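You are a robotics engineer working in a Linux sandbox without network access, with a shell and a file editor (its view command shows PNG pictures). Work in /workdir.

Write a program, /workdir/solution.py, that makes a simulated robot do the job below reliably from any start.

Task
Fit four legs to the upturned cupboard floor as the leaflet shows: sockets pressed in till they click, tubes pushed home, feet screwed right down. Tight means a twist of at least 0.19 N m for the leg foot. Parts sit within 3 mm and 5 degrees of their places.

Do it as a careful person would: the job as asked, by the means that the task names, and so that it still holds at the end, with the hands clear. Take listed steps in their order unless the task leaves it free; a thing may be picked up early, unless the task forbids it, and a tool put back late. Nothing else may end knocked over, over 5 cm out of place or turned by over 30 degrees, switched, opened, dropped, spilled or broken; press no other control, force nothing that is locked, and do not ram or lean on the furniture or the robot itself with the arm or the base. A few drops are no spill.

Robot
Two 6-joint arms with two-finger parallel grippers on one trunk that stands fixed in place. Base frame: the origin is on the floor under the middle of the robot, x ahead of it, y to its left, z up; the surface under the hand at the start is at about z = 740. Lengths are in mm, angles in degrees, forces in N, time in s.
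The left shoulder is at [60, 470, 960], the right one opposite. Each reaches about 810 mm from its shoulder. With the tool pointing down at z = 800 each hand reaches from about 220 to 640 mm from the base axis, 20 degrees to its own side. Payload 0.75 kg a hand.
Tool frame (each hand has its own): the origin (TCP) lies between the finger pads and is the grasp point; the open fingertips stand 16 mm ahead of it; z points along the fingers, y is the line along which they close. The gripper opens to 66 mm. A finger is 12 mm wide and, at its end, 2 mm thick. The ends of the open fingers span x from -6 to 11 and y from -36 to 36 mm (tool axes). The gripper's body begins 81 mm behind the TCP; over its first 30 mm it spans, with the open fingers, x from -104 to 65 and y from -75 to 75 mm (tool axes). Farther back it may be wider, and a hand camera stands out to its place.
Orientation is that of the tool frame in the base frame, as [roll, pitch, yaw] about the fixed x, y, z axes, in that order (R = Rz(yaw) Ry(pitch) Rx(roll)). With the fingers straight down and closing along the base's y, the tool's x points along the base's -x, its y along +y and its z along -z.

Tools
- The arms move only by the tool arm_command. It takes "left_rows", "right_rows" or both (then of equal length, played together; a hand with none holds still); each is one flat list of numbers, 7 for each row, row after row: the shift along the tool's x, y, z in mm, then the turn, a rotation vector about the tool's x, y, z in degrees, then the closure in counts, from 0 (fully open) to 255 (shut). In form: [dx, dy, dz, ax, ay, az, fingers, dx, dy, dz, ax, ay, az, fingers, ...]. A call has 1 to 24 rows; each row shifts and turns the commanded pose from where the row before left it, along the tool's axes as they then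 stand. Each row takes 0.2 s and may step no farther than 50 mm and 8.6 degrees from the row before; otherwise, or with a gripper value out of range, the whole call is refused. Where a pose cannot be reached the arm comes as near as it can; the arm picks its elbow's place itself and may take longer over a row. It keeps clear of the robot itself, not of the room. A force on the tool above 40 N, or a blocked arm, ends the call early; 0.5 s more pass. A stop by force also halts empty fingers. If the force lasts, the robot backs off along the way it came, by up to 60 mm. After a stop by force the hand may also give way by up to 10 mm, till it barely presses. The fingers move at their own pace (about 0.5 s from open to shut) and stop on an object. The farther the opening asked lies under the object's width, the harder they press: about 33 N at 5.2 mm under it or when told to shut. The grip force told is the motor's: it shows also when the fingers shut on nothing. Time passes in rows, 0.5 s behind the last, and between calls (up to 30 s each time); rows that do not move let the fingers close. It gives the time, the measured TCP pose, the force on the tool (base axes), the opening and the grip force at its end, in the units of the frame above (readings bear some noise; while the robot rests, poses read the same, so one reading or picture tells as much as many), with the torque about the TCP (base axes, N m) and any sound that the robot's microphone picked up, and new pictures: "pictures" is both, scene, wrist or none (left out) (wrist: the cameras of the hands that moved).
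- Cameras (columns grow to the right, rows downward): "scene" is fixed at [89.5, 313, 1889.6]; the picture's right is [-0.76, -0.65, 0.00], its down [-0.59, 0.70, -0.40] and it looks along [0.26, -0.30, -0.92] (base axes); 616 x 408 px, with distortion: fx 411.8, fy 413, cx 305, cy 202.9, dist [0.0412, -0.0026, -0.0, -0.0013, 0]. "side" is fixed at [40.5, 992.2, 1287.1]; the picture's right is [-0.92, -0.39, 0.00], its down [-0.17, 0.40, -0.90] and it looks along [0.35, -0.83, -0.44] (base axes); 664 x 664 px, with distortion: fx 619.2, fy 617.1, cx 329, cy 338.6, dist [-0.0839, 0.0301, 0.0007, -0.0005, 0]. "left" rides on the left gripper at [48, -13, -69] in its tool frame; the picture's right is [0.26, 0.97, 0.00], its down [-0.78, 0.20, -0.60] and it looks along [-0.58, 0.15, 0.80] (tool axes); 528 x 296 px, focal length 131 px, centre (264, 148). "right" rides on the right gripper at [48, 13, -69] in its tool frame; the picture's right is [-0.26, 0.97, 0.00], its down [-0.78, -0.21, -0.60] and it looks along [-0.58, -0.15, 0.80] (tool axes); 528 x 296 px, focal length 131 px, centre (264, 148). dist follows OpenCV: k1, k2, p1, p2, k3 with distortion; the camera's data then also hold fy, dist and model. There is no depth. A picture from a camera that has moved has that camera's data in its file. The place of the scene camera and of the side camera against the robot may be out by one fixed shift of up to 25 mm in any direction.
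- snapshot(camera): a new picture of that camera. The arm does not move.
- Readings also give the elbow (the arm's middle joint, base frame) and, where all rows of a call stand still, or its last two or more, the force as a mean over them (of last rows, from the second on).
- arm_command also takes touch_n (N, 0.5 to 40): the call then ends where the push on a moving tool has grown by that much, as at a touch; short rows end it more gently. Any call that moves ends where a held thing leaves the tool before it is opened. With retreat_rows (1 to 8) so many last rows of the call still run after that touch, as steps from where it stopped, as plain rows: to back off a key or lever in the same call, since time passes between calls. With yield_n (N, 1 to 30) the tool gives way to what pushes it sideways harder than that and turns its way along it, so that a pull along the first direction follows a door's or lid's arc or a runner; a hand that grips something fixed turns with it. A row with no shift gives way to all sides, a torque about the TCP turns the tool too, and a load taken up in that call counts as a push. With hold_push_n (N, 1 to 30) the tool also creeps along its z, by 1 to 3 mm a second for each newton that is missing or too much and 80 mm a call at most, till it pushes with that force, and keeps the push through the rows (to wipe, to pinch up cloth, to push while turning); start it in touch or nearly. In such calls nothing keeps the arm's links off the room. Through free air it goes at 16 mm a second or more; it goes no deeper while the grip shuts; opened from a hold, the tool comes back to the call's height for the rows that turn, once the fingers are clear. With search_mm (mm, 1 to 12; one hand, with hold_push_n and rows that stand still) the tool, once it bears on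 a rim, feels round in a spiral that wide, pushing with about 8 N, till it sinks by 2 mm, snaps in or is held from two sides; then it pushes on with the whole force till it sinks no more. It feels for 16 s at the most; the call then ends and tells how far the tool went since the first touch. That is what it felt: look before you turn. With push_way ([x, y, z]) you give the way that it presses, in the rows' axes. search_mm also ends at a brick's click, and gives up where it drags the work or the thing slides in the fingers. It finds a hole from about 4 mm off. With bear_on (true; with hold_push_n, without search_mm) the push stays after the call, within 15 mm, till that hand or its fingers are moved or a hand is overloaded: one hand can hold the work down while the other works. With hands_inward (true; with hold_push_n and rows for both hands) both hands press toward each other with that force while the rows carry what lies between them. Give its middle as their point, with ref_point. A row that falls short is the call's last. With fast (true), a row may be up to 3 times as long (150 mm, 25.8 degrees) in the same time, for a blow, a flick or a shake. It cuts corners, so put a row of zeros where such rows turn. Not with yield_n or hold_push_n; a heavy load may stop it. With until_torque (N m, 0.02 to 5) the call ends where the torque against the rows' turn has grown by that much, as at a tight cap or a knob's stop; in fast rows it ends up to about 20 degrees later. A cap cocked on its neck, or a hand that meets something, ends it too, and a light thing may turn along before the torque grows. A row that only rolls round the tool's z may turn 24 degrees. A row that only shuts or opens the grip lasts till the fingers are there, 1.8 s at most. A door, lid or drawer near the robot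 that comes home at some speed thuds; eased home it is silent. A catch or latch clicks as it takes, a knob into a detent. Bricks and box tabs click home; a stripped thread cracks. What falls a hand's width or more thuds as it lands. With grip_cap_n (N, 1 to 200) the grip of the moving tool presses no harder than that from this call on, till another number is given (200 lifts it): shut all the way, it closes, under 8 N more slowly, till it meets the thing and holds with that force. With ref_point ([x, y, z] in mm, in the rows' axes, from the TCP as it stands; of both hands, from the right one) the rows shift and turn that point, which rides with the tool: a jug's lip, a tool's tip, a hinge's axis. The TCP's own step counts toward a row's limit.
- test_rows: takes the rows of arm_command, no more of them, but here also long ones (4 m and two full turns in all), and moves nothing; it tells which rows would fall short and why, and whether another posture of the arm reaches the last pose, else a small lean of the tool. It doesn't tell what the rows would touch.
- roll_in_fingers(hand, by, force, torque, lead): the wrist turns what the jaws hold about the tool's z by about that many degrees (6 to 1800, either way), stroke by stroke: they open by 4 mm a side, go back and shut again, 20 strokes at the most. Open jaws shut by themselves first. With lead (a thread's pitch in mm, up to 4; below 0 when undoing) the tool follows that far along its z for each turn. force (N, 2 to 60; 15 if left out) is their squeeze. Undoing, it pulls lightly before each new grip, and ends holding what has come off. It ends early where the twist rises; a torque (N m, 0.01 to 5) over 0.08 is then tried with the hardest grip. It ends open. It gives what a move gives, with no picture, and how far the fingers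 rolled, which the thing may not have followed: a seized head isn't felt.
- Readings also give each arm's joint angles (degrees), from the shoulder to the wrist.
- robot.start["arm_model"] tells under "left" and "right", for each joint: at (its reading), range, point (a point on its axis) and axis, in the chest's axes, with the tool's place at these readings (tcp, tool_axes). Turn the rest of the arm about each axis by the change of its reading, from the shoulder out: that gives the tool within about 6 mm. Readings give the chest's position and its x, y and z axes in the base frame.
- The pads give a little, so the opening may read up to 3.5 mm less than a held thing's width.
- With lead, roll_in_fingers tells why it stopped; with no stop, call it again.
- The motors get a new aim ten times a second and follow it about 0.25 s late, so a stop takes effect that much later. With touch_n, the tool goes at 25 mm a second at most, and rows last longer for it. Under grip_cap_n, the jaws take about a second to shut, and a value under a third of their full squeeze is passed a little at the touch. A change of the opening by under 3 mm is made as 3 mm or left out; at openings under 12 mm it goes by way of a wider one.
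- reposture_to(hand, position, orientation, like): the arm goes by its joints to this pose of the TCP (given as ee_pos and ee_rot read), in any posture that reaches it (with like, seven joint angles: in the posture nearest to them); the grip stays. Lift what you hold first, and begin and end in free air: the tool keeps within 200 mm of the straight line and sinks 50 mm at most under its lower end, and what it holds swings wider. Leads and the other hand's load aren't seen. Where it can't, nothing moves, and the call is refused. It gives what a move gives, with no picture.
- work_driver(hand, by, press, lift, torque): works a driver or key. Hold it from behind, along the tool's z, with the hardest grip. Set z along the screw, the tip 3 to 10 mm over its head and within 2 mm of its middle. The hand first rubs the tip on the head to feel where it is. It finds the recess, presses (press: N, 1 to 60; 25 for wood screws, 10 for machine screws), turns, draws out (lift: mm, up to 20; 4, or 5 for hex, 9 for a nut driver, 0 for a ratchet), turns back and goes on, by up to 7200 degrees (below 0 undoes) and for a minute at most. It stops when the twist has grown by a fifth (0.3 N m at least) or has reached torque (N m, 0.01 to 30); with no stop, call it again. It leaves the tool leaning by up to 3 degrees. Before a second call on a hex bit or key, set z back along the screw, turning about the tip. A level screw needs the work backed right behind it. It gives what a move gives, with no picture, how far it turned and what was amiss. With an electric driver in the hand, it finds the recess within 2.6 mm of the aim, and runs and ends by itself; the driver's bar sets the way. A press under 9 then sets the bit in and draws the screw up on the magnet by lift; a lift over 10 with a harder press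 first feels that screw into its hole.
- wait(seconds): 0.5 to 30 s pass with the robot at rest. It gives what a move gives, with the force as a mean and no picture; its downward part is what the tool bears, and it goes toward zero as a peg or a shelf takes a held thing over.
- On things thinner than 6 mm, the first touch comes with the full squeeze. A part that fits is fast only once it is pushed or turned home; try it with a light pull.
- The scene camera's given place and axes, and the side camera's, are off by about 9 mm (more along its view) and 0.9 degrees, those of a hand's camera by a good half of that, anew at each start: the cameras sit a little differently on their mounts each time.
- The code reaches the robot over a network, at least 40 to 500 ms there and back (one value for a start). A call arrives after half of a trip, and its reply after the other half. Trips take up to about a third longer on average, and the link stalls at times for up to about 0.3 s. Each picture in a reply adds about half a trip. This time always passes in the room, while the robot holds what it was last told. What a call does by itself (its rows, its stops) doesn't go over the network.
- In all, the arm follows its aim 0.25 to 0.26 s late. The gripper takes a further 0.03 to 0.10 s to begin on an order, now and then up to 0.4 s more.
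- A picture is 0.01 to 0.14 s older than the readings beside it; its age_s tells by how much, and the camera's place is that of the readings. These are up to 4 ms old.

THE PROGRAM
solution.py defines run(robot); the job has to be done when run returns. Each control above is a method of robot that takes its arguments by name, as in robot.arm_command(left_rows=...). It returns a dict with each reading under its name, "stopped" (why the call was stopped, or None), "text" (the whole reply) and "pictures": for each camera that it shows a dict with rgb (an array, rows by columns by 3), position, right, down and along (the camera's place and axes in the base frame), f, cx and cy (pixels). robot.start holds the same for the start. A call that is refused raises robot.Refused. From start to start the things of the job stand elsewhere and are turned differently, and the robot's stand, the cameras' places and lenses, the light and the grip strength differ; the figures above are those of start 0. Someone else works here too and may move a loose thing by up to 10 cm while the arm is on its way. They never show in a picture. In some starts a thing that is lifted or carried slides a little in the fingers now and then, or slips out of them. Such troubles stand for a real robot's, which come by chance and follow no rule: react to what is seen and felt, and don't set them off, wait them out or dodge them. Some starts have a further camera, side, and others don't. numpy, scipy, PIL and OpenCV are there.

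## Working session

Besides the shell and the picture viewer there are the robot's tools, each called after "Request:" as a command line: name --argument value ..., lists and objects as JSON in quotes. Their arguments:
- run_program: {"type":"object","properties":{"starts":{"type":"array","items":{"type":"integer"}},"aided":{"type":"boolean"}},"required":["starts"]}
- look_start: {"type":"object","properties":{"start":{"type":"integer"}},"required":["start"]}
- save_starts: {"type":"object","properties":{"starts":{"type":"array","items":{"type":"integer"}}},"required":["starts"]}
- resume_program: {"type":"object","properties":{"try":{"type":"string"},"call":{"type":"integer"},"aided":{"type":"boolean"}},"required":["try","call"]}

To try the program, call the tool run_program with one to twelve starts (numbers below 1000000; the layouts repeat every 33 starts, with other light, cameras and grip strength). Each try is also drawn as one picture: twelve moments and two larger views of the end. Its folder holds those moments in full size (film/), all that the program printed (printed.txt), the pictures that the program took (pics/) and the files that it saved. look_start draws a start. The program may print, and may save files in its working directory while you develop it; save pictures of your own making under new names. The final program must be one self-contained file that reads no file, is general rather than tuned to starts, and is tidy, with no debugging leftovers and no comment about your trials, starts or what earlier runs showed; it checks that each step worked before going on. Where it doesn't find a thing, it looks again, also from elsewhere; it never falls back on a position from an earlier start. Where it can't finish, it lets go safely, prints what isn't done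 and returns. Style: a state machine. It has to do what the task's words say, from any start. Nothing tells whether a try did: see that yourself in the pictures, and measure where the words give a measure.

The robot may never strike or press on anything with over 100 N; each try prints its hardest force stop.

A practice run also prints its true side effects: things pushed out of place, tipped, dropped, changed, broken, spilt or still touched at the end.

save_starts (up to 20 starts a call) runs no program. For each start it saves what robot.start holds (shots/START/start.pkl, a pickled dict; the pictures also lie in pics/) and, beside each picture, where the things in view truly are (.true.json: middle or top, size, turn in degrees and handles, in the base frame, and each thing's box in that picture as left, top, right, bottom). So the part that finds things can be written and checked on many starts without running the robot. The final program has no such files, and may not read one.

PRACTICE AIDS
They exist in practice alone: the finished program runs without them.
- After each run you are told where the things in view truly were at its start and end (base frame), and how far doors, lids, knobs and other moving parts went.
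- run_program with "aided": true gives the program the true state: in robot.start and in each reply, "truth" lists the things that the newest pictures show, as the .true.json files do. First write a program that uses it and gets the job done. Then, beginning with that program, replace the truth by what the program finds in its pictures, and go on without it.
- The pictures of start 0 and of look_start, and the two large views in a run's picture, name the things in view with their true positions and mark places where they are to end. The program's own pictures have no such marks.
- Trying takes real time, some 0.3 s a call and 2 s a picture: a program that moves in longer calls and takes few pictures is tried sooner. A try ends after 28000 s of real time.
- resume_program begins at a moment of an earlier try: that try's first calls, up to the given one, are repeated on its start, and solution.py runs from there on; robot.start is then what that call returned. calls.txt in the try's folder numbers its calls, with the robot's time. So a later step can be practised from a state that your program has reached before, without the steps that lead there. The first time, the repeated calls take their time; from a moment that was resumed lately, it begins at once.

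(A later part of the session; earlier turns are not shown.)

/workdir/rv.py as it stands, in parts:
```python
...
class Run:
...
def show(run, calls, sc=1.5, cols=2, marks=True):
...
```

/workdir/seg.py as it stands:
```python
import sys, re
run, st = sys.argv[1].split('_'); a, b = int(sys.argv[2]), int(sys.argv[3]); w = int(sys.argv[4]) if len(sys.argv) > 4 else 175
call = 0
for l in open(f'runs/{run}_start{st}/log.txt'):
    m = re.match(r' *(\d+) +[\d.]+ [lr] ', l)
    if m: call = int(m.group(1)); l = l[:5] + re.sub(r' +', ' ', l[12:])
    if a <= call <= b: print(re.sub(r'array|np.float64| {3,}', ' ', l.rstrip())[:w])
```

```bash
cd /workdir && python3 - <<'EOF'
from rv import *
r=Run('039_start8')
print([(l['call'],l['tag']) for l in r.looks if 110<l['call']<135 or 440<l['call']<462 or 545<l['call']<572])
show(r,[115,118,123,457,549,570],sc=1.5,cols=2,marks=False)
EOF
python3 seg.py 039_8 111 126 200 | grep -v "^ *[0-9]"
```

```text
[(111, 'look_at'), (115, 'approach'), (117, 'look_at'), (119, 'look_at'), (123, 'approach'), (126, 'pick'), (444, 'approach'), (447, 'pick'), (456, 'see_target'), (459, 'see_target'), (551, 'approach'), (554, 'pick'), (567, 'see_target'), (570, 'see_target')]
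 TRUE
 find_parts 6.8s foot(688.6,-319.0,760.4 t0.6) foot(630.9,137.7,760.1 t1.0) foot(356.6,-438.5,761.5 t0.5) foot(339.0,411.1,758.8 t0.9) sock(321.8,289.5,759.8 t25.0) sock(418.6,243.6,764.9 t10.9) sock(
=== CHOOSE call 111 t 191
=== SLIDE call 111 t 191 ( ([404.6, -30.3]),  ([454.6, -30.1]))
=== PICK call 111 t 191 right tube(339.3,-282.0,801.7 t0.0) pitch 0 open 54 -> tube(460.0,-500.0,800.0 t0.0)
 TRUE tube(348,-277,800.0 t0 y66) pane(460,-41,758.0 t0 y-90)
 find_parts 0.3s tube(344.8,-276.8,799.5 t178.5)
 TRUE tube(348,-277,800.0 t0 y66) pane(460,-41,758.0 t0 y-90)
 TRUE tube(348,-277,800.0 t0 y66) pane(460,-41,758.0 t0 y-90)
 see_panel 0.1s ( ([458.2, -30.1, 754.9]),  ([-0.2,  0.4,  0.2]))
 find_parts 1.2s foot(356.5,-438.1,762.5 t1.4) tube(344.5,-277.0,801.9 t178.5) tube(282.4,-193.5,799.2 t0.4) tube(519.4,-390.9,797.5 t0.6)
=== CHOOSE call 119 t 210
=== SLIDE call 119 t 210 ( ([404.6, -30.3]),  ([458.2, -30.1]))
=== PICK call 119 t 210 right tube(344.5,-277.0,801.9 t178.5) pitch 125 open 50 -> tube(500.0,-560.0,757.0 t90.0)
 TRUE tube(348,-277,800.0 t0 y66) pane(460,-41,758.0 t0 y-90)
 find_parts 0.2s tube(344.1,-276.0,802.3 t178.3)
 TRUE tube(348,-277,800.0 t0 y66) pane(460,-41,758.0 t0 y-90)
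 align_part tube(344.1,-275.8,802.3 t178.1) 96 0.71
```

View /workdir/v/a.png

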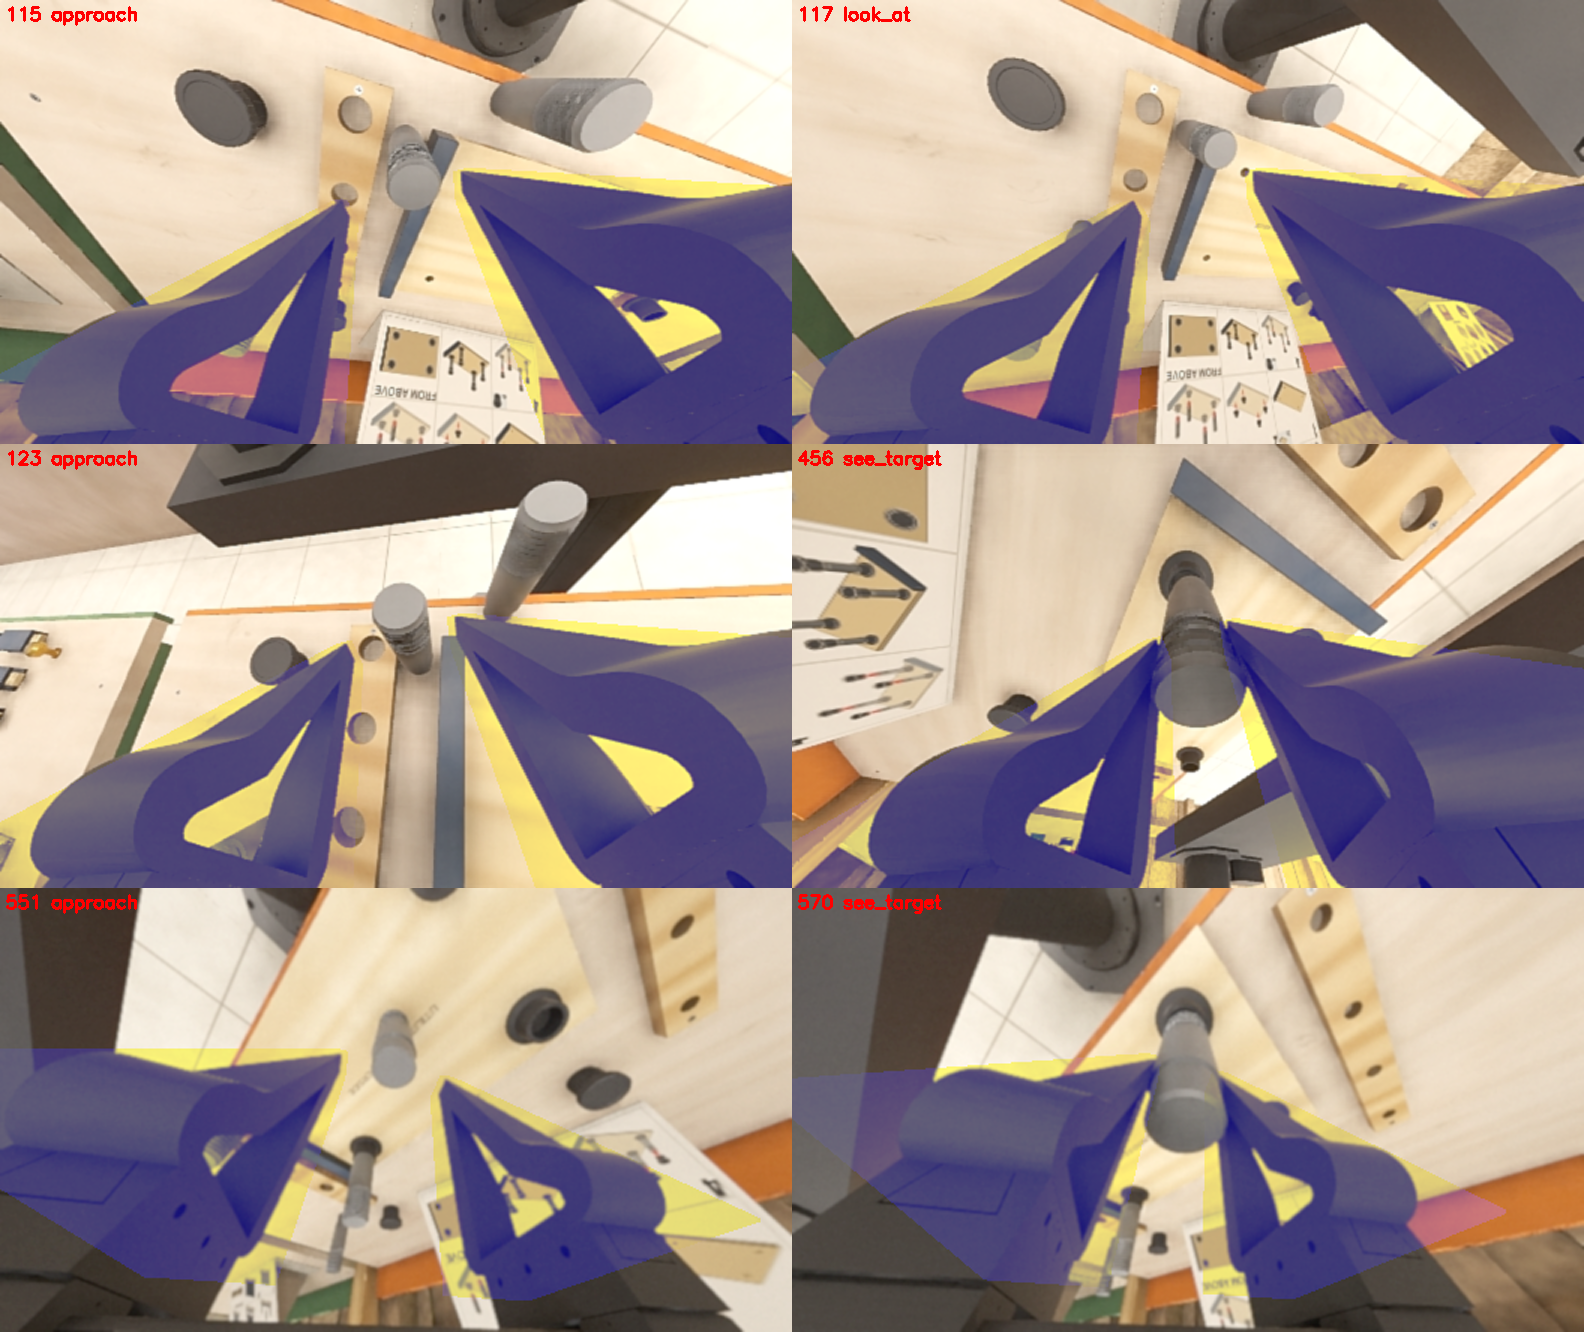

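```bash
cd /workdir && python3 seg.py 039_4 1135 1162 180
```

```text
1135 l press<tighten P 278.5 207.1 914.0 z 0.3 -0.9 q6 -107 F 1.8 -2.7 28.7 M 0.02 e [0.0 2.3 1.9 0.1 0.1 0.6] g 40.7
1136 l roll<tighten P 277.5 207.0 914.0 z 0.0 -0.9 q6 -87 F 1.3 -2.9 31.6 M 0.24 e [ 0.0 2.2 2.0 0.3 -0.1 1.1] g 40.7
1137 l twist<tighten P 275.6 208.3 914.0 z -0.4 -0.6 q6 -61 F -1.7 2.1 -0.9 M -0.15 e [ 0.0 4.8 3.8 0.5 -0.6 58.6] g 40.7 stopped in row 6 (left hand): the force on the tool passed
 twist 0.0s False
1138 l press<tighten P 275.6 208.5 914.0 z -0.4 -0.6 q6 -61 F 1.5 -1.6 14.3 M 0.03 e [-0.0 1.0 1.1 0.0 -0.1 0.2] g 41.0
1139 l twist<tighten P 273.9 210.2 914.0 z -0.8 -0.2 q6 -37 F 0.7 -0.1 0.2 M -0.16 e [-0.0 3.5 2.9 0.1 -0.7 60.5] g 41.0 stopped in row 5 (left hand): the torque grew by the amount
 twist 0.0s True
1140 l relax<let_go P 274.5 209.9 915.7 z -0.5 -0.5 q6 -38 F 2.6 -0.6 -3.1 M -0.06 e [-0.0 -0.6 -0.3 -0.1 0.2 0.4] g 40.7
1141 l rest<open P 274.6 209.8 915.8 z -0.5 -0.5 q6 -38 F 1.8 -1.7 -2.9 M -0.08 e [-0.0 -0.6 -0.3 -0.1 0.1 0.4] g 40.7
1142 l advance<let_go P 274.8 209.3 940.5 z -0.1 -1.0 q6 -38 F -0.6 0.8 -4.5 M -0.10 e [ 0.0 -0.5 -0.6 -0.1 0.2 0.5] g 40.7
=== CHOOSE call 1142 t 1982
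=== SLIDE call 1142 t 1982 ( ([465.2,  69.4]),  ([366.2,  65.4]))
1143 l travel<go P 338.8 69.5 996.6 z 0.6 -0.7 q6 1 F -6.4 8.7 -2.4 M 0.09 e [-0.5 0.3 -0.7 -0.1 -0.0 0.9] g 40.7
1144 l look<look_at P 338.8 69.3 996.4 z 0.6 -0.7 q6 1 F -4.7 7.5 -2.1 M 0.14 e [-0.5 0.3 -0.6 -0.1 0.0 0.7] g 40.7
 TRUE pane(362,57,758.0 t0 y-90)
 see_panel 0.1s ( ([363.4,  63.2, 758.6]),  ([0.4, 0.1, 0.4]))
1145 l anchor<take_over P 338.2 67.8 991.6 z 0.3 -0.3 q6 2 F -1.8 3.6 1.0 M 0.14 e [-0.3 -0.3 -0.5 -0.1 0.0 0.4] g 40.7
1146 l rest<open P 338.1 67.7 990.5 z 0.2 -0.1 q6 2 F -1.4 2.3 1.3 M 0.00 e [-0.3 -0.5 -0.4 -0.1 -0.1 0.4] g 3.6
1147 l travel<go P 202.8 90.7 1104.4 z -12.3 -1.1 q6 114 F 0.6 -0.5 3.0 M 0.09 e [ -1.2 21.4 24.7 -0.5 -45.9 9.1] g 3.6
1148 l travel<go P 219.8 45.8 805.9 z -11.7 -0.6 q6 123 F 0.9 -0.9 2.3 M 0.07 e [-0.3 -0.2 -0.0 -0.1 -0.4 0.4] g 3.6
1149 l hook<settle P 212.5 48.1 776.6 z -11.7 0.4 q6 124 F 0.0 -1.9 3.0 M 0.05 e [ 0.4 -0.3 -0.2 -0.4 0.2 0.2] g 3.6
1150 l hook<settle P 216.0 46.5 781.2 z -12.2 -0.1 q6 124 F -0.6 0.9 2.4 M -0.02 e [ 0.4 -0.6 -0.0 -0.1 0.1 -0.0] g 3.6
1151 l advance<advance_to P 216.2 47.4 773.0 z -12.2 0.2 q6 124 F -0.5 0.2 3.0 M 0.00 e [ 0.4 -0.6 -0.0 -0.3 -0.1 0.3] g 3.6
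1152 l advance<advance_to P 216.8 47.5 765.0 z -12.1 0.1 q6 124 F -0.3 -0.6 3.0 M 0.01 e [ 0.3 -0.5 -0.1 -0.4 -0.1 0.5] g 3.6
1153 l advance<drag P 232.2 46.3 766.8 z -12.6 0.1 q6 127 F -12.9 8.3 5.6 M 0.10 e [ 2.8 -0.3 -1.2 1.0 -0.5 0.1] g 3.6
1154 l advance<drag P 262.0 44.8 769.1 z -12.7 -0.3 q6 129 F -15.5 6.2 10.5 M 0.12 e [ 3.5 -0.0 -0.8 1.4 -0.8 0.4] g 3.6
1155 l advance<drag P 289.8 46.1 769.3 z -12.8 -0.7 q6 132 F -15.9 3.3 14.3 M 0.07 e [ 4.2 0.3 -0.4 1.8 -1.1 0.4] g 3.2
1156 l advance<drag P 321.9 46.8 768.9 z -13.0 -1.1 q6 136 F -19.1 2.6 20.2 M 0.17 e [ 5.2 0.8 -0.4 2.5 -1.2 0.3] g 3.2
1157 l advance<drag P 324.6 47.9 769.0 z -12.7 -1.5 q6 137 F -15.2 -5.6 26.5 M 0.07 e [ 6.1 1.4 0.5 2.5 -1.4 0.6] g 3.2
1158 l advance<drag P 324.5 48.2 769.2 z -12.7 -1.7 q6 137 F -15.2 -9.9 30.0 M -0.02 e [ 6.9 1.8 0.7 2.8 -1.7 0.7] g 2.9
1159 l advance<drag P 324.4 48.6 768.6 z -12.8 -2.1 q6 138 F 0.1 -0.7 -0.8 M 0.01 e [ 7.7 2.2 0.8 3.2 -1.9 0.7] g 3.6 stopped in row 4 (left hand): the force on the tool passed its
!!! TROUBLE stopped in row 4 (left hand): the force on the tool passed its limit at 43 N (the readings are from after the stop); the commanded pose is now the measured one
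=== RECOVER call 1159 t 2020
1160 l relax<get_clear P 324.6 48.1 770.2 z -12.9 -2.0 q6 139 F -1.2 1.2 -2.9 M 0.00 e [-0.0 -0.9 0.0 0.0 -0.4 -0.0] g 3.6
1161 l rest<get_clear P 325.1 47.4 771.1 z -12.9 -2.1 q6 139 F -2.2 2.5 -2.8 M 0.03 e [ 0.0 -0.9 0.2 0.0 -0.5 -0.1] g 3.6
1162 l rest<open P 324.7 46.6 771.4 z -12.9 -2.2 q6 139 F 1.1 -2.3 -3.3 M 0.04 e [ 0.1 -0.8 0.2 0.1 -0.4 -0.1] g 19.4
```

```bash
cd /workdir && python3 seg.py 039_4 1163 1200 210 | grep -v "^ *[0-9]* . \(hook\|trim\|anchor\|rest\)" | cut -c1-330; python3 rv.py 039_4 1144 1165 1168 1170
```

```text
1163 l travel<get_clear P 333.8 47.7 813.5 z -13.2 -2.0 q6 138 F 0.2 0.2 -5.1 M -0.06 e [ 0.1 -1.3 0.1 0.1 -0.3 -0.5] g 19.4
1165 l travel<go P 333.7 64.7 977.2 z -0.8 1.3 q6 2 F 0.7 -1.0 -4.0 M -0.10 e [-0.1 -1.9 -0.7 -0.1 -0.1 -0.2] g 19.4
1166 l look<look_at P 333.8 64.7 977.5 z -0.8 1.3 q6 2 F 1.6 -1.2 -3.5 M -0.12 e [-0.1 -2.0 -0.6 -0.1 -0.2 -0.2] g 19.4
 TRUE pane(458,53,758.0 t0 y-89)
 see_panel 0.2s None
1167 l travel<go P 287.3 105.3 975.9 z 11.0 10.1 q6 -15 F 4.7 -9.5 1.1 M -0.07 e [-0.1 -1.5 -0.3 0.1 -0.1 -0.2] g 19.4
1168 l look<look_at P 287.3 105.4 975.9 z 11.0 10.1 q6 -15 F 5.1 -8.8 0.9 M -0.05 e [-0.1 -1.4 -0.3 0.1 -0.1 -0.2] g 19.4
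 TRUE pane(458,53,758.0 t0 y-89)
 see_panel 0.1s ( ([461.3, 163.8, 757.3]),  ([-0.1,  0.4,  0.5]))
1169 l travel<go P 281.8 26.5 959.3 z 12.3 8.3 q6 -11 F -3.5 9.6 -1.8 M 0.10 e [-0.1 -0.3 -1.3 0.1 -0.0 0.5] g 19.4
1170 l look<look_at P 281.7 25.5 959.1 z 12.3 8.1 q6 -11 F -1.6 3.3 0.2 M 0.12 e [-0.1 -0.3 -1.3 0.1 0.2 0.4] g 19.4
 TRUE pane(458,53,758.0 t0 y-89)
1171 l travel<go P 366.0 76.3 960.1 z -12.4 -7.8 q6 14 F -0.8 -0.7 0.5 M 0.07 e [-0.0 -0.5 -0.8 -0.2 0.2 0.1] g 19.4
1172 l look<look_at P 365.9 76.2 960.1 z -12.4 -7.8 q6 14 F -2.3 2.1 -0.3 M 0.08 e [-0.0 -0.5 -0.8 -0.2 0.2 0.2] g 19.4
 TRUE pane(458,53,758.0 t0 y-89)
 see_panel 0.1s None
 find_parts 0.8s tube(370.9,203.4,814.9 t1.4) tube(391.2,222.0,818.4 t2.9)
=== CHOOSE call 1172 t 2038
=== SLIDE call 1172 t 2038 ( ([465.2,  69.4]),  ([461.3, 163.8]))
=== PICK call 1172 t 2038 left tube(370.9,203.4,814.9 t0.0) pitch 0 open 54 -> tube(400.0,460.0,800.0 t0.0)
1175 l travel<go P 369.0 198.9 913.7 z -0.2 -0.4 q6 -83 F 6.0 -7.3 1.6 M -0.05 e [ 0.4 -1.2 -0.1 0.5 0.2 -0.5] g 54.4
1176 l look<approach P 368.9 199.0 913.6 z -0.2 -0.4 q6 -83 F 5.7 -6.7 2.0 M -0.03 e [ 0.4 -1.2 -0.1 0.5 0.2 -0.5] g 54.4
 TRUE tube(370,210,824.0 t3 y-91) sock(371,208,765.5 t0 y15) foot(368,213,879.0 t3 y36) pane(458,53,758.0 t0 y-89)
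 find_parts 1.4s tube(398.2,228.9,818.0 t1.5) sock(373.9,204.7,777.7 t21.4) tube(377.2,247.2,814.6 t3.7)
1177 l travel<go P 338.0 169.3 953.2 z 8.8 11.9 q6 -16 F -1.2 1.2 -3.8 M 0.12 e [-0.3 -1.3 -1.0 0.3 0.2 0.2] g 54.4
1178 l look<look_at P 338.0 169.2 953.4 z 8.8 11.9 q6 -16 F -0.7 1.2 -3.9 M 0.09 e [-0.3 -1.3 -1.0 0.3 0.1 0.2] g 54.4
 TRUE tube(371,208,823.0 t0 y-92) sock(371,208,765.5 t0 y15) foot(371,208,878.5 t0 y34) pane(458,53,758.0 t0 y-89)
1179 l travel<go P 402.0 240.7 954.6 z -10.1 -10.9 q6 19 F 5.0 -2.9 0.0 M 0.04 e [ 0.1 -1.3 -0.6 -0.1 0.3 0.4] g 54.4
1180 l look<look_at P 401.9 240.7 954.6 z -10.1 -10.9 q6 19 F 5.2 -2.8 -0.4 M 0.05 e [ 0.1 -1.3 -0.7 -0.1 0.3 0.4] g 54.4
 TRUE tube(371,208,823.0 t0 y-92) sock(371,208,765.5 t0 y15) foot(371,208,878.5 t0 y34) pane(458,53,758.0 t0 y-89)
 see_panel 0.1s ( ([460.7, 162.8, 759.3]),  ([-0.0, -0.0,  0.9]))
 find_parts 2.0s tube(380.8,207.8,814.0 t13.3) foot(467.6,252.6,782.8 t74.7) sock(361.6,131.2,778.2 t0.4)
=== CHOOSE call 1180 t 2054
=== SLIDE call 1180 t 2054 ( ([465.2,  69.4]),  ([460.7, 162.8]))
=== PICK call 1180 t 2054 left tube(380.8,207.8,814.0 t13.3) pitch 0 open 54 -> tube(400.0,460.0,800.0 t0.0)
1183 l travel<go P 388.5 190.1 912.1 z -5.8 11.5 q6 4 F -7.0 6.9 -0.9 M -0.11 e [-0.1 0.1 -1.7 0.2 0.7 -0.4] g 54.4
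1184 l look<approach P 388.7 190.1 912.1 z -5.8 11.5 q6 4 F -7.1 6.6 -0.5 M -0.09 e [-0.2 0.0 -1.7 0.2 0.7 -0.4] g 54.4
 TRUE tube(371,208,823.0 t0 y-92) sock(371,208,765.5 t0 y15) foot(371,208,878.5 t0 y34) pane(458,53,758.0 t0 y-89)
 find_parts 1.2s foot(385.4,208.1,778.8 t0.0) foot(430.2,205.7,778.7 t0.1) foot(395.4,241.2,783.2 t65.2) sock(396.2,176.4,779.4 t24.8)
1185 l travel<go P 350.5 171.0 956.3 z 8.8 11.8 q6 -14 F 7.0 -7.3 1.1 M -0.02 e [-0.3 -1.3 -0.3 0.3 -0.1 -0.6] g 54.4
1186 l look<look_at P 350.5 171.0 956.3 z 8.8 11.8 q6 -14 F 5.7 -6.8 0.1 M -0.04 e [-0.3 -1.3 -0.3 0.3 -0.1 -0.6] g 54.4
 TRUE tube(371,208,823.0 t0 y-92) sock(371,208,765.5 t0 y15) foot(371,208,878.5 t0 y34) pane(458,53,758.0 t0 y-89)
1187 l travel<go P 412.0 245.5 956.1 z -9.6 -10.9 q6 19 F 5.4 -3.6 0.2 M 0.06 e [ 0.2 -1.4 -0.2 -0.4 0.1 0.4] g 54.4
1188 l look<look_at P 411.6 244.9 956.5 z -9.6 -11.1 q6 19 F 6.4 -3.8 0.7 M 0.08 e [ 0.2 -1.3 -0.3 -0.2 0.1 0.4] g 54.4
 TRUE tube(371,208,823.0 t0 y-92) sock(371,208,765.5 t0 y15) foot(371,208,878.5 t0 y34) pane(458,53,758.0 t0 y-89)
 see_panel 0.1s ( ([461.1, 163.0, 759.2]),  ([-0.0, -0.0,  0.6]))
 find_parts 1.8s tube(367.4,208.2,817.4 t7.8) tube(578.7,187.5,775.1 t93.0)
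=== CHOOSE call 1188 t 2067
=== SLIDE call 1188 t 2067 ( ([465.2,  69.4]),  ([461.1, 163.0]))
=== PICK call 1188 t 2067 left tube(367.4,208.2,817.4 t0.0) pitch 0 open 54 -> tube(400.0,460.0,800.0 t0.0)
1191 l travel<go P 367.6 209.1 914.9 z -0.2 0.1 q6 -23 F 8.0 -5.2 -0.3 M -0.08 e [-0.1 -1.2 -0.4 0.0 0.1 -0.4] g 54.4
1192 l look<approach P 367.6 209.2 914.9 z -0.2 0.2 q6 -23 F 7.3 -5.5 -0.8 M -0.06 e [-0.1 -1.2 -0.4 -0.1 0.1 -0.3] g 54.4
 TRUE tube(371,208,823.0 t0 y-92) sock(371,208,765.5 t0 y15) foot(371,208,878.5 t0 y34) pane(458,53,758.0 t0 y-89)
 find_parts 0.9s tube(404.6,205.2,820.0 t4.8) foot(374.5,205.9,779.7 t180.0) foot(430.4,166.7,778.4 t0.1) foot(429.1,230.2,777.5 t2.1)
1193 l travel<go P 333.8 173.8 954.3 z 9.0 12.0 q6 -16 F -1.0 1.3 -3.6 M 0.11 e [-0.1 -1.2 -1.0 0.1 0.0 0.5] g 54.4
1194 l look<look_at P 333.9 173.7 954.5 z 9.1 11.9 q6 -16 F -1.0 1.3 -3.0 M 0.13 e [-0.1 -1.1 -1.0 0.1 0.1 0.5] g 54.4
 TRUE tube(371,208,823.0 t0 y-92) sock(371,208,765.5 t0 y15) foot(371,208,878.5 t0 y34) pane(458,53,758.0 t0 y-89)
1195 l travel<go P 397.4 246.0 955.0 z -10.1 -10.6 q6 19 F 3.4 -2.8 -2.3 M 0.08 e [ 0.3 -1.2 -0.7 -0.4 0.1 0.8] g 54.4
1196 l look<look_at P 397.3 245.9 955.1 z -10.1 -10.6 q6 19 F 3.7 -1.8 -2.3 M 0.11 e [ 0.3 -1.2 -0.7 -0.4 0.1 0.9] g 54.4
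 TRUE tube(371,208,823.0 t0 y-92) sock(371,208,765.5 t0 y15) foot(371,208,878.5 t0 y34) pane(458,53,758.0 t0 y-89)
 see_panel 0.1s ( ([460.2, 162.6, 759.2]),  ([-0.0, -0.0,  0.9]))
 find_parts 1.9s tube(373.4,205.6,816.1 t11.8) tube(536.6,207.0,817.5 t173.2) sock(365.6,129.0,778.8 t0.1) tube(451.2,258.4,817.6 t2.7)
1197 l travel<go P 368.1 210.3 915.0 z -0.3 -0.0 q6 -23 F 6.7 -5.3 -1.0 M -0.11 e [-0.4 -1.1 -0.6 0.2 0.3 -0.7] g 54.4
!!! TROUBLE stopped in row 7 (left hand): the force on the tool passed its limit at 40 N (the readings are from after the stop); the commanded pose is now the measured one
=== RECOVER call 1199 t 2090
1200 l relax<get_clear P 396.9 200.9 910.7 z -8.4 -5.2 q6 -14 F 2.9 -2.2 -2.3 M 0.01 e [ 0.0 -0.8 -0.3 -0.1 0.3 -0.0] g 54.4
```

```bash
cd /workdir && sed -n '/^def level_grid/,/^@dataclass/p;/^def panel_edges/,$p' src/c_view.py; python3 rv.py 039_4 1144 1166 1168 1172
```

```text
def level_grid(frame, x_range, y_range, step):
    """Points of a frame's xy plane; x runs along the first axis."""
    x, y = np.meshgrid(np.arange(*x_range, step), np.arange(*y_range, step), indexing="ij")
    return transform(frame, np.stack([x, y, np.zeros_like(x)], -1))


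def best_match(layers, grid, template, angles, allowed=None):
    """Where and how turned a template (a function of x and y that gives weights) fits best."""
    step = np.linalg.norm(grid[1, 0] - grid[0, 0])
    offsets = level_grid(pose(), (-300, 300 + step / 2), (-300, 300 + step / 2), step)
    layers = [np.nan_to_num(layer).astype(np.float32) for layer in layers]
    best = (-np.inf, None, None)
    for angle in angles:
        local = offsets @ rot_z(angle)
        score = sum(cv2.filter2D(layer, -1, weights.astype(np.float32), borderType=cv2.BORDER_CONSTANT)
                    for layer, weights in zip(layers, template(local[..., 0], local[..., 1])))
        if allowed is not None:
            score = np.where(allowed, score, -np.inf)
        index = np.unravel_index(np.argmax(score), score.shape)
        if score[index] > best[0]:
            best = (score[index], grid[index], angle)
    return best[0] * step ** 2, best[1], best[2]


# ---------------------------------------------------------------------------------------------
# Fitting models to the edges in pictures
# ---------------------------------------------------------------------------------------------

@dataclass
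def panel_edges(view, panel, busy):
    """The edges of the board, the lip and the holes, as this camera sees them."""
    eye = transform(inverse(panel), view.eye)
    low, top = TABLE_Z - BOARD_Z, LIP_Z - BOARD_Z
    (x, y), lip = BOARD_HALF, -BOARD_HALF[1] - LIP_WIDTH
    lines = [((-x, -y + 12), (-x, y - 3), low if eye[0] < -x else 0, (1, 0), YELLOW),
             ((x, -y + 12), (x, y - 3), low if eye[0] > x else 0, (-1, 0), YELLOW),
             ((-x + 3, y), (x - 3, y), low if eye[1] > y else 0, (0, -1), YELLOW),
             ((-x + 8, -y), (x - 8, -y), 0 if eye[1] > -y else top, (0, 1), RED)]
    if eye[1] - lip < 0.7 * eye[2]:
        lines.append(((-x + 8, lip), (x - 8, lip), low if eye[1] < lip else top, (0, -1), RED))
    curves = []
    for start, end, z, uphill, channel in lines:
        points = np.linspace((*start, z), (*end, z), int(np.linalg.norm(np.subtract(end, start)) / 4))
        curves.append((points, unit(points[1] - points[0]), np.array([*uphill, 0.0]), channel))
    ring = np.array([heading(a) for a in range(0, 360, 30)])
    curves += [((*hole, 0) + HOLE_RADIUS * ring, np.cross(UP, ring), ring, RED) for hole in HOLES]
    pieces = []
    for points, tangents, uphill, channel in curves:
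        world = transform(panel, points)
        uphill = view.project(transform(panel, points + 0.1 * uphill)) - view.project(world)
        pieces.append(Edges.along(view, world, tangents @ panel[:3, :3].T, uphill, channel, busy))
    return Edges.join(pieces)


def panel_support(view, panel, busy):
    """How well a view confirms the panel's place (0 to 1), in the direction in which it does so least."""
    edges = panel_edges(view, panel, busy)
    pixels = view.project(edges.points)
    inner, outer = (view.cues(edges, pixels + side * 2.5 * edges.normals) for side in (1, -1))
    found = inner - outer > 0.14
    weights = [np.sum((view.project(edges.points + way) - pixels) * edges.normals, 1) ** 2 for way in panel[:3, :2].T]
    return min(weight[found].sum() / (weight.sum() + 1.0) for weight in weights)


def panel_template(x, y):
    def within(margin):
        return (np.abs(x) < BOARD_HALF[0] + margin) & (np.abs(y) < BOARD_HALF[1] + margin)
    lip = (np.abs(x) < BOARD_HALF[0]) & (np.abs(y + BOARD_HALF[1] + LIP_WIDTH / 2) < LIP_WIDTH / 2)
    return [1.0 * within(0) + 1.0 * (within(0) & ~within(-30)) - 2.0 * (within(32) & ~within(0)), 2.0 * lip]


def search_panel(view, guess, reach, turn):
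    """Finds the panel roughly, by its yellow board and its blue lip, near a guessed pose."""
    grid = level_grid(guess, (-reach - 170, reach + 170), (-reach - 250, reach + 250), 5.0)
    red, green, blue = (view.from_above(view.log[..., k], grid) for k in range(3))
    if np.isfinite(red).sum() < 500:
        return guess
    bright = red > np.nanpercentile(red, 80) - 0.45
    yellow = green - blue
    split = np.mean(np.percentile(yellow[bright], [20, 90]))
    board = np.where(bright & (red - green < 0.35), np.clip((yellow - split) / 0.05, -1, 1), 0.0)
    lip = ~bright & (blue - red > np.median((blue - red)[bright]) + 0.35)
    allowed = np.linalg.norm(grid - guess[:3, 3], axis=-1) <= reach
    _, middle, angle = best_match([board, lip], grid, panel_template, np.arange(-turn, turn + 0.1, 3.0), allowed)
    return pose(guess[:3, :3] @ rot_z(angle), middle)


def align_panel(view, guess, doubt, tight=1.0):
    """Fits the panel in a hand camera's picture, trying start points up to doubt mm from the guess."""
    def outline(v, frame):
        return panel_edges(v, frame, v.blocked)

    pivot = np.array([*view.eye[:2], BOARD_Z])
    spread = np.array([4, 4, 4, 15, 15, 10])
    steps = np.arange(-doubt, doubt + 1, 20)
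    fits = [align([view], outline, shifted(guess, (x, y, 0)), pivot, spread * tight, (8, 6, 4, 3))
            for x in steps for y in steps]
    best = max(fits, key=lambda fit: fit.found * fit.share)
    return align([view], outline, best.frame, pivot, spread, (3, 2, 2))
```

View /workdir/v/a.png

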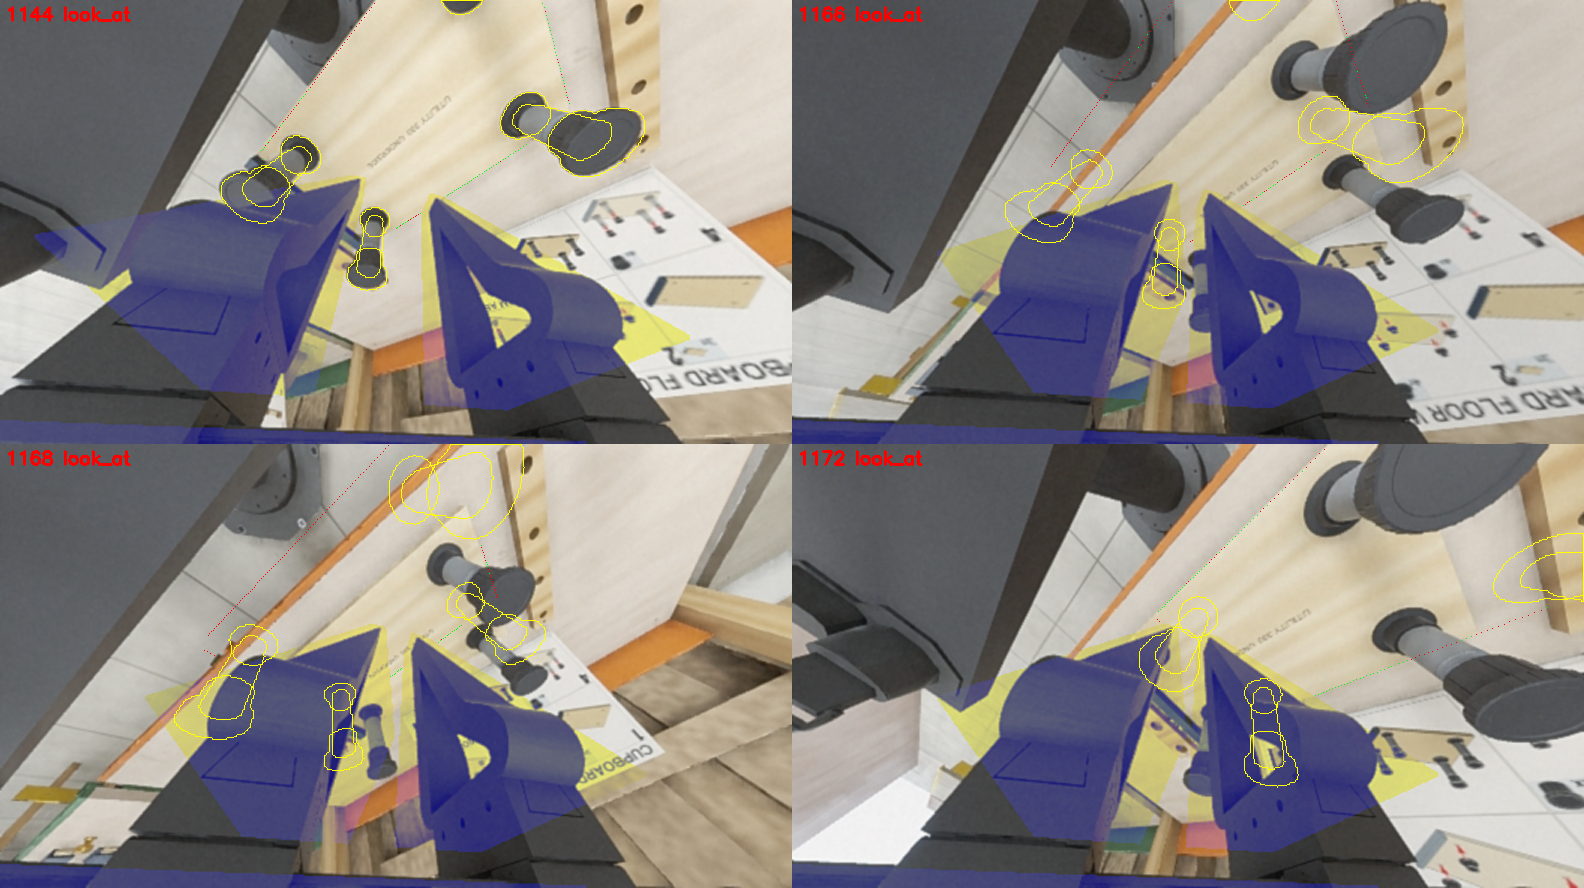

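```bash
cd /workdir && python3 seg.py 039_30 1236 1264 180 | cut -c1-200; echo; python3 seg.py 039_15 1180 1223 180| cut -c1-200 | grep -v "trim\|rest<"
```

```text
1236 r anchor<take_over P 359.7 2.9 985.1 z 8.1 12.8 q6 -5 F 1.3 0.3 2.9 M 0.07 e [ 0.3 -0.5 -0.0 0.1 -0.3 0.5] g 40.8
1237 r rest<open P 359.4 3.0 984.4 z 8.1 12.7 q6 -5 F -0.3 -1.7 1.5 M 0.14 e [ 0.2 -0.6 -0.0 0.1 -0.3 0.5] g 3.5
1238 r travel<go P 268.6 10.3 802.8 z 0.3 0.5 q6 -15 F 0.0 1.3 3.7 M -0.02 e [-0.1 -0.4 -0.3 0.1 0.1 -0.2] g 3.5
1239 r hook<settle P 269.3 5.4 777.4 z -0.3 -0.4 q6 -15 F 0.3 0.1 2.6 M 0.01 e [ 0.3 -0.4 -0.3 0.0 0.0 0.2] g 3.5
1240 r hook<settle P 268.7 8.1 781.0 z -0.1 0.1 q6 -15 F 1.1 0.7 1.9 M 0.04 e [ 0.3 -0.4 -0.4 -0.1 0.1 0.3] g 3.5
1241 r advance<advance_to P 267.5 7.4 771.6 z -0.1 -0.1 q6 -15 F 0.5 -1.0 2.2 M 0.04 e [ 0.2 -0.4 -0.5 -0.1 0.1 0.2] g 3.5
1242 r advance<advance_to P 267.6 7.2 763.6 z -0.2 -0.2 q6 -15 F -0.5 -1.9 2.4 M 0.04 e [ 0.2 -0.4 -0.4 -0.0 -0.0 0.3] g 3.5
1243 r advance<drag P 287.9 14.6 767.5 z -0.0 -0.1 q6 -17 F -13.3 -12.1 5.2 M -0.09 e [-2.6 -0.6 -0.9 -0.8 -0.8 -0.3] g 2.4
1244 r advance<drag P 310.6 21.2 771.0 z -0.0 0.7 q6 -20 F -14.8 -11.4 10.9 M -0.07 e [-3.3 0.3 -1.1 -1.2 -0.7 -0.3] g 2.2
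1245 r advance<drag P 338.7 29.1 771.0 z 0.1 1.6 q6 -23 F -18.2 -11.5 16.0 M -0.10 e [-4.1 0.6 -0.2 -1.5 -1.1 -0.3] g 1.6
1246 r advance<drag P 363.5 32.6 770.8 z 0.3 2.3 q6 -26 F -20.3 -9.4 20.8 M -0.08 e [-5.1 1.5 -0.6 -1.7 -0.8 -0.4] g 1.4
1247 r advance<drag P 380.9 34.7 770.6 z 0.7 3.2 q6 -28 F -21.1 -7.8 24.5 M -0.01 e [-5.8 2.1 -0.4 -1.9 -0.7 -0.4] g 1.1
1248 r advance<drag P 380.8 34.5 770.5 z 1.0 3.9 q6 -29 F -11.5 9.9 22.7 M 0.01 e [-6.5 1.4 1.2 -2.0 -1.3 -0.4] g 1.1
1249 r advance<drag P 380.9 34.3 770.5 z 1.3 4.7 q6 -29 F -9.5 12.9 26.7 M 0.04 e [-7.2 2.0 1.3 -2.1 -1.1 -0.4] g 1.1
1250 r advance<drag P 379.5 33.2 770.4 z 1.2 5.1 q6 -31 F -7.2 -10.4 1.2 M 0.07 e [-7.9 2.5 1.7 -2.4 -1.7 -0.1] g 3.5 stopped in row 5 (right hand): the arm was blocked (hand on so
!!! TROUBLE stopped in row 5 (right hand): the arm was blocked (hand on something outside); the commanded pose is now the measured one
=== RECOVER call 1250 t 2181
1251 r relax<get_clear P 379.7 35.6 772.1 z 1.3 5.6 q6 -31 F -2.7 -2.1 -2.7 M 0.08 e [-0.1 -0.9 -0.0 -0.2 0.2 -0.0] g 3.5
1252 r rest<get_clear P 379.7 35.8 772.4 z 1.3 5.6 q6 -31 F -2.0 -2.3 -2.9 M 0.12 e [-0.1 -0.9 0.1 -0.2 0.1 -0.0] g 3.2
1253 r rest<open P 373.2 39.1 773.1 z 0.9 5.5 q6 -31 F -4.2 -3.9 -2.3 M 0.07 e [-0.7 -0.9 0.3 -0.5 -0.4 0.1] g 18.9
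1254 r travel<get_clear P 375.8 36.6 819.3 z 1.3 5.8 q6 -30 F 3.3 2.7 -3.9 M -0.01 e [ 0.1 -1.3 0.8 0.2 -0.2 -0.3] g 19.2
1255 r anchor<get_clear P 374.3 34.7 817.6 z 1.0 5.4 q6 -30 F 3.0 4.3 0.6 M 0.00 e [ 0.1 -1.2 0.3 0.2 -0.3 -0.2] g 19.2
1256 r travel<go P 359.9 4.9 968.6 z 7.1 11.5 q6 -4 F 8.8 12.4 1.8 M 0.13 e [ 0.3 -2.5 0.3 -0.1 -0.4 0.4] g 19.2
1257 r look<look_at P 359.8 4.7 969.1 z 7.2 11.7 q6 -5 F 8.4 12.5 1.3 M 0.07 e [ 0.3 -2.2 0.0 -0.1 -0.1 0.4] g 19.2
 TRUE pane(504,63,758.0 t0 y-94)
 see_panel 0.1s ( ([518.8,  74.4, 756.8]),  ([-0.1,  0.1, -4.0]))
1258 r travel<go P 394.8 -34.3 944.1 z -4.5 19.4 q6 -18 F 8.2 9.0 -1.1 M -0.12 e [ 0.0 -1.9 -0.2 0.3 0.1 -0.5] g 19.2
1259 r look<look_at P 394.0 -34.6 943.8 z -4.6 19.5 q6 -18 F 9.6 10.2 0.4 M -0.10 e [ 0.0 -1.8 -0.4 0.2 0.2 -0.4] g 19.2
 TRUE tube(410,-65,823.0 t0 y-32) sock(410,-65,765.5 t0 y-9) foot(410,-65,878.5 t0 y127) pane(504,63,758.0 t0 y-94)
1260 r travel<go P 309.6 14.4 943.2 z 19.4 4.0 q6 10 F 1.0 -1.6 -2.7 M 0.14 e [-0.2 -1.2 -1.5 -0.2 0.3 0.3] g 19.2
1261 r look<look_at P 309.8 14.4 943.4 z 19.4 4.0 q6 10 F -0.1 -0.4 -2.4 M 0.10 e [-0.1 -1.3 -1.4 -0.2 0.3 0.3] g 19.2
 TRUE pane(504,63,758.0 t0 y-94)
 see_panel 0.1s ( ([519.5,  74.2, 756.7]),  ([-0.1,  0.1, -4.2]))
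 find_parts 0.0s
=== CHOOSE call 1261 t 2195
=== FINISH call 1261 t 2195
1262 r travel<park P 78.0 -204.1 1062.8 z 1.3 2.9 q6 -0 F 1.0 6.1 2.9 M -0.01 e [ 0.5 -0.6 -0.3 0.1 -0.1 -0.0] g 19.2
1263 r anchor<park P 77.4 -204.7 1062.7 z 1.3 2.9 q6 -0 F 0.7 4.4 3.3 M 0.01 e [ 0.3 -0.5 -0.4 0.1 -0.1 -0.1] g 19.2
FINAL tube(599,213,823.0 t0 y32) tube(410,-65,823.0 t0 y-32) tube(429,224,823.0 t0 y-15) tube(579,-77,823.0 t0 y-140) sock(429,224,765.5 t0 y-86) foot(599,213,878.5 t0 y-48) sock(5

1180 l look<look_at P 319.9 192.1 994.0 z 0.8 -1.3 q6 0 F 5.7 -7.8 1.5 M 0.10 e [ 0.5 0.0 -0.3 0.3 0.6 0.4] g 40.8
 TRUE pane(347,183,758.0 t0 y-90)
 see_panel 0.2s ( ([349.4, 194.5, 758.3]),  ([ 0.1, -0.1,  1.0]))
1181 l anchor<take_over P 320.0 194.8 991.7 z 0.3 -0.5 q6 0 F -2.0 1.1 0.5 M 0.08 e [ 0.3 -0.3 -0.4 0.1 0.0 0.2] g 40.8
1183 l travel<go P 206.3 210.0 802.6 z -28.0 -1.0 q6 -0 F 2.2 0.0 2.8 M -0.09 e [-0.4 -0.7 0.7 -0.4 -0.2 -0.2] g 4.0
1184 l hook<settle P 200.1 212.8 800.4 z -28.5 -0.4 q6 -0 F 2.2 -1.2 2.4 M -0.04 e [-0.1 2.4 0.6 -1.4 -3.0 1.3] g 4.0
1185 l hook<settle P 199.9 213.0 800.3 z -28.6 -0.3 q6 -0 F 1.2 -0.4 3.1 M -0.05 e [-0.0 5.2 0.8 -2.3 -5.7 2.5] g 4.0
1186 l hook<settle P 199.8 213.1 800.2 z -28.6 -0.3 q6 -0 F 2.0 0.7 2.2 M -0.05 e [ 0.1 8.0 0.9 -3.3 -8.3 3.8] g 4.0
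1187 l hook<settle P 199.6 213.3 800.1 z -28.6 -0.3 q6 -0 F 1.6 -1.4 2.4 M -0.08 e [ 0.1 10.9 1.0 -4.2 -11.0 5.1] g 4.0
1188 l hook<settle P 199.3 213.5 800.0 z -28.6 -0.3 q6 -0 F 0.7 -0.3 2.2 M -0.08 e [ 0.2 13.7 1.1 -5.1 -13.6 6.3] g 4.0
1189 l advance<advance_to P 199.6 213.3 797.9 z -28.5 -0.2 q6 -0 F 1.0 -1.0 3.1 M -0.01 e [ 0.3 14.8 1.2 -5.6 -14.6 7.1] g 4.0
1190 l advance<advance_to P 199.4 213.7 796.4 z -28.5 -0.1 q6 -0 F 1.9 -0.1 3.5 M 0.00 e [ 0.3 15.9 1.2 -5.9 -15.7 7.8] g 4.0
1191 l advance<advance_to P 199.1 214.6 792.3 z -28.4 -0.0 q6 0 F 1.0 -2.4 3.7 M 0.02 e [ 0.3 16.6 1.0 -6.2 -16.1 8.0] g 4.0
1192 l advance<advance_to P 198.9 214.8 792.2 z -28.4 -0.0 q6 0 F 1.1 -1.7 2.6 M -0.03 e [ 0.3 17.8 1.0 -6.5 -17.1 8.6] g 4.0
!!! TROUBLE the fingers did not get down behind the panel
=== RECOVER call 1192 t 2370
1193 l relax<get_clear P 195.9 216.9 800.3 z -29.3 0.5 q6 -1 F 1.8 -1.5 -5.7 M 0.03 e [ -0.1 14.2 1.6 -5.2 -15.5 6.9] g 4.0
1196 l travel<get_clear P 229.3 207.6 931.1 z -29.9 0.7 q6 -6 F -1.1 -0.2 -5.2 M 0.00 e [ 0.1 6.8 9.2 -0.8 -16.9 3.7] g 20.0
1197 l anchor<get_clear P 224.0 215.9 843.5 z -28.3 0.1 q6 -3 F 1.4 -1.7 2.6 M 0.01 e [ 0.1 -0.2 0.1 -0.2 -0.1 -0.0] g 20.0
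1198 l travel<go P 318.9 197.9 980.1 z -0.8 0.9 q6 0 F 0.0 1.3 -5.4 M 0.08 e [-0.3 -1.4 -1.2 -0.1 0.2 0.5] g 20.0
1199 l look<look_at P 319.0 197.7 980.4 z -0.7 0.9 q6 0 F 0.4 0.6 -4.5 M 0.04 e [-0.3 -1.4 -1.2 -0.1 0.2 0.4] g 20.0
 TRUE pane(347,183,758.0 t0 y-90)
 see_panel 0.1s ( ([349.6, 194.9, 757.3]),  ([ 0.3, -0.1,  0.9]))
1200 l travel<go P 155.6 191.1 959.3 z 12.8 7.0 q6 -23 F 2.2 -8.0 1.5 M -0.02 e [-0.1 -0.9 -0.3 0.2 0.1 -0.1] g 20.0
1201 l look<look_at P 155.6 191.2 959.2 z 12.8 7.0 q6 -23 F 2.3 -7.5 0.9 M -0.04 e [-0.1 -0.9 -0.3 0.2 0.1 -0.1] g 20.0
 TRUE pane(347,183,758.0 t0 y-90)
1202 l travel<go P 243.2 237.7 960.0 z -12.7 -7.1 q6 24 F 2.4 -3.2 0.2 M 0.09 e [ 0.1 -1.0 -0.1 -0.2 0.1 0.0] g 20.0
1203 l look<look_at P 243.1 237.7 960.0 z -12.8 -7.0 q6 24 F 2.6 -3.3 0.0 M 0.09 e [ 0.1 -1.0 -0.1 -0.2 -0.0 0.1] g 20.0
 TRUE pane(347,183,758.0 t0 y-90)
 see_panel 0.1s ( ([349.2, 194.9, 757.0]),  ([0.2, 0.1, 0.7]))
 find_parts 0.0s
=== CHOOSE call 1203 t 2388
=== SLIDE call 1203 t 2388 ( ([412.7, 172.0]),  ([349.2, 194.9]))
1204 l travel<go P 317.9 196.3 987.7 z 0.0 -0.2 q6 1 F -5.2 7.2 -3.1 M -0.06 e [-0.1 -0.4 -1.0 0.1 0.3 -0.1] g 20.0
1205 l look<look_at P 318.0 196.1 987.9 z 0.0 -0.2 q6 1 F -5.2 7.1 -2.9 M -0.07 e [-0.1 -0.4 -0.9 0.1 0.3 -0.1] g 20.0
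 TRUE pane(347,183,758.0 t0 y-90)
 see_panel 0.1s ( ([349.6, 194.7, 757.4]),  ([ 0.2, -0.0,  0.9]))
1206 l anchor<take_over P 318.1 195.8 988.3 z 0.1 -0.3 q6 1 F -1.3 1.7 -0.7 M -0.01 e [-0.1 -0.4 -0.9 0.1 0.3 -0.1] g 20.0
1208 l travel<go P 207.0 203.1 804.7 z -22.5 -1.1 q6 145 F 1.8 -1.6 4.0 M -0.01 e [ 0.0 -0.2 0.3 -0.2 -0.1 0.5] g 4.0
1209 l hook<settle P 199.4 209.7 779.3 z -23.8 0.1 q6 147 F 1.0 -1.0 3.6 M 0.00 e [ 0.4 -0.3 0.1 -0.2 -0.0 0.3] g 4.0
1210 l hook<settle P 203.2 206.6 783.0 z -23.2 -0.6 q6 147 F 0.3 -2.1 2.7 M 0.00 e [ 0.3 -0.1 0.0 -0.0 0.2 0.0] g 4.0
1211 l advance<advance_to P 203.5 206.9 777.1 z -23.2 -0.6 q6 148 F 0.5 -1.8 3.1 M 0.01 e [ 0.2 -0.1 -0.0 -0.1 0.1 0.1] g 4.0
1212 l advance<advance_to P 203.4 207.1 770.6 z -23.2 -0.6 q6 148 F 0.1 -2.1 3.9 M -0.02 e [ 0.2 -0.1 -0.0 -0.1 0.2 -0.0] g 4.0
1213 l advance<advance_to P 203.2 207.4 763.9 z -23.2 -0.6 q6 149 F 0.3 -1.3 4.0 M -0.03 e [ 0.3 -0.2 -0.1 -0.0 0.3 -0.1] g 4.0
1214 l advance<drag P 219.3 201.2 765.4 z -23.7 -0.0 q6 149 F -15.9 8.0 7.9 M 0.21 e [ 1.9 -0.2 -1.6 0.5 -0.8 0.2] g 4.4
1215 l advance<drag P 251.6 192.8 765.2 z -23.8 -0.4 q6 149 F -15.2 4.6 7.9 M 0.19 e [ 2.1 -0.2 -1.2 0.9 -0.9 0.2] g 4.0
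1216 l advance<drag P 275.5 189.1 765.5 z -24.1 -0.1 q6 150 F -13.6 2.9 7.9 M 0.09 e [ 2.4 -0.2 -1.2 0.9 -1.3 0.3] g 4.0
1217 l relax<slide_panel P 275.2 190.3 766.1 z -24.3 0.1 q6 150 F -4.3 2.7 0.0 M 0.04 e [-0.1 -0.7 -0.4 -0.0 -0.1 -0.2] g 4.0
1218 l advance<slide_panel P 267.1 192.2 798.5 z -24.3 0.3 q6 147 F 6.0 -5.2 -5.0 M 0.02 e [-0.3 -1.6 0.1 0.0 0.4 -0.2] g 4.0
1219 l travel<go P 377.9 179.4 989.1 z -0.1 0.1 q6 1 F -7.4 6.3 -2.2 M -0.11 e [ 0.4 -0.3 -1.0 0.0 -0.1 -0.3] g 4.0
1220 l look<look_at P 378.2 179.4 989.3 z -0.1 0.1 q6 1 F -6.9 5.8 -2.4 M -0.08 e [ 0.4 -0.3 -0.9 0.0 -0.1 -0.3] g 4.0
 TRUE pane(410,174,758.0 t0 y-90)
 see_panel 0.2s ( ([413.5, 185.4, 757.6]),  ([ 0.5, -0.2,  0.7]))
=== CHOOSE call 1220 t 2431
=== FINISH call 1220 t 2431
1221 l travel<park P 73.4 211.1 1056.1 z 0.6 -1.7 q6 1 F 0.5 -7.2 2.7 M -0.09 e [-0.4 -1.1 -0.3 0.0 0.5 -0.4] g 4.0
1222 l anchor<park P 72.5 212.7 1056.3 z 0.5 -1.5 q6 0 F 1.9 -5.9 0.7 M -0.11 e [-0.2 -0.9 -0.4 0.0 0.3 -0.1] g 4.0
FINAL tube(325,40,823.0 t0 y-68) tube(495,40,823.0 t0 y-90) tube(324,329,823.0 t0 y-11) tube(494,331,823.0 t0 y-2) sock(324,330,765.5 t0 y-176) foot(324,329,878.5 t0 y-133) sock(49
```

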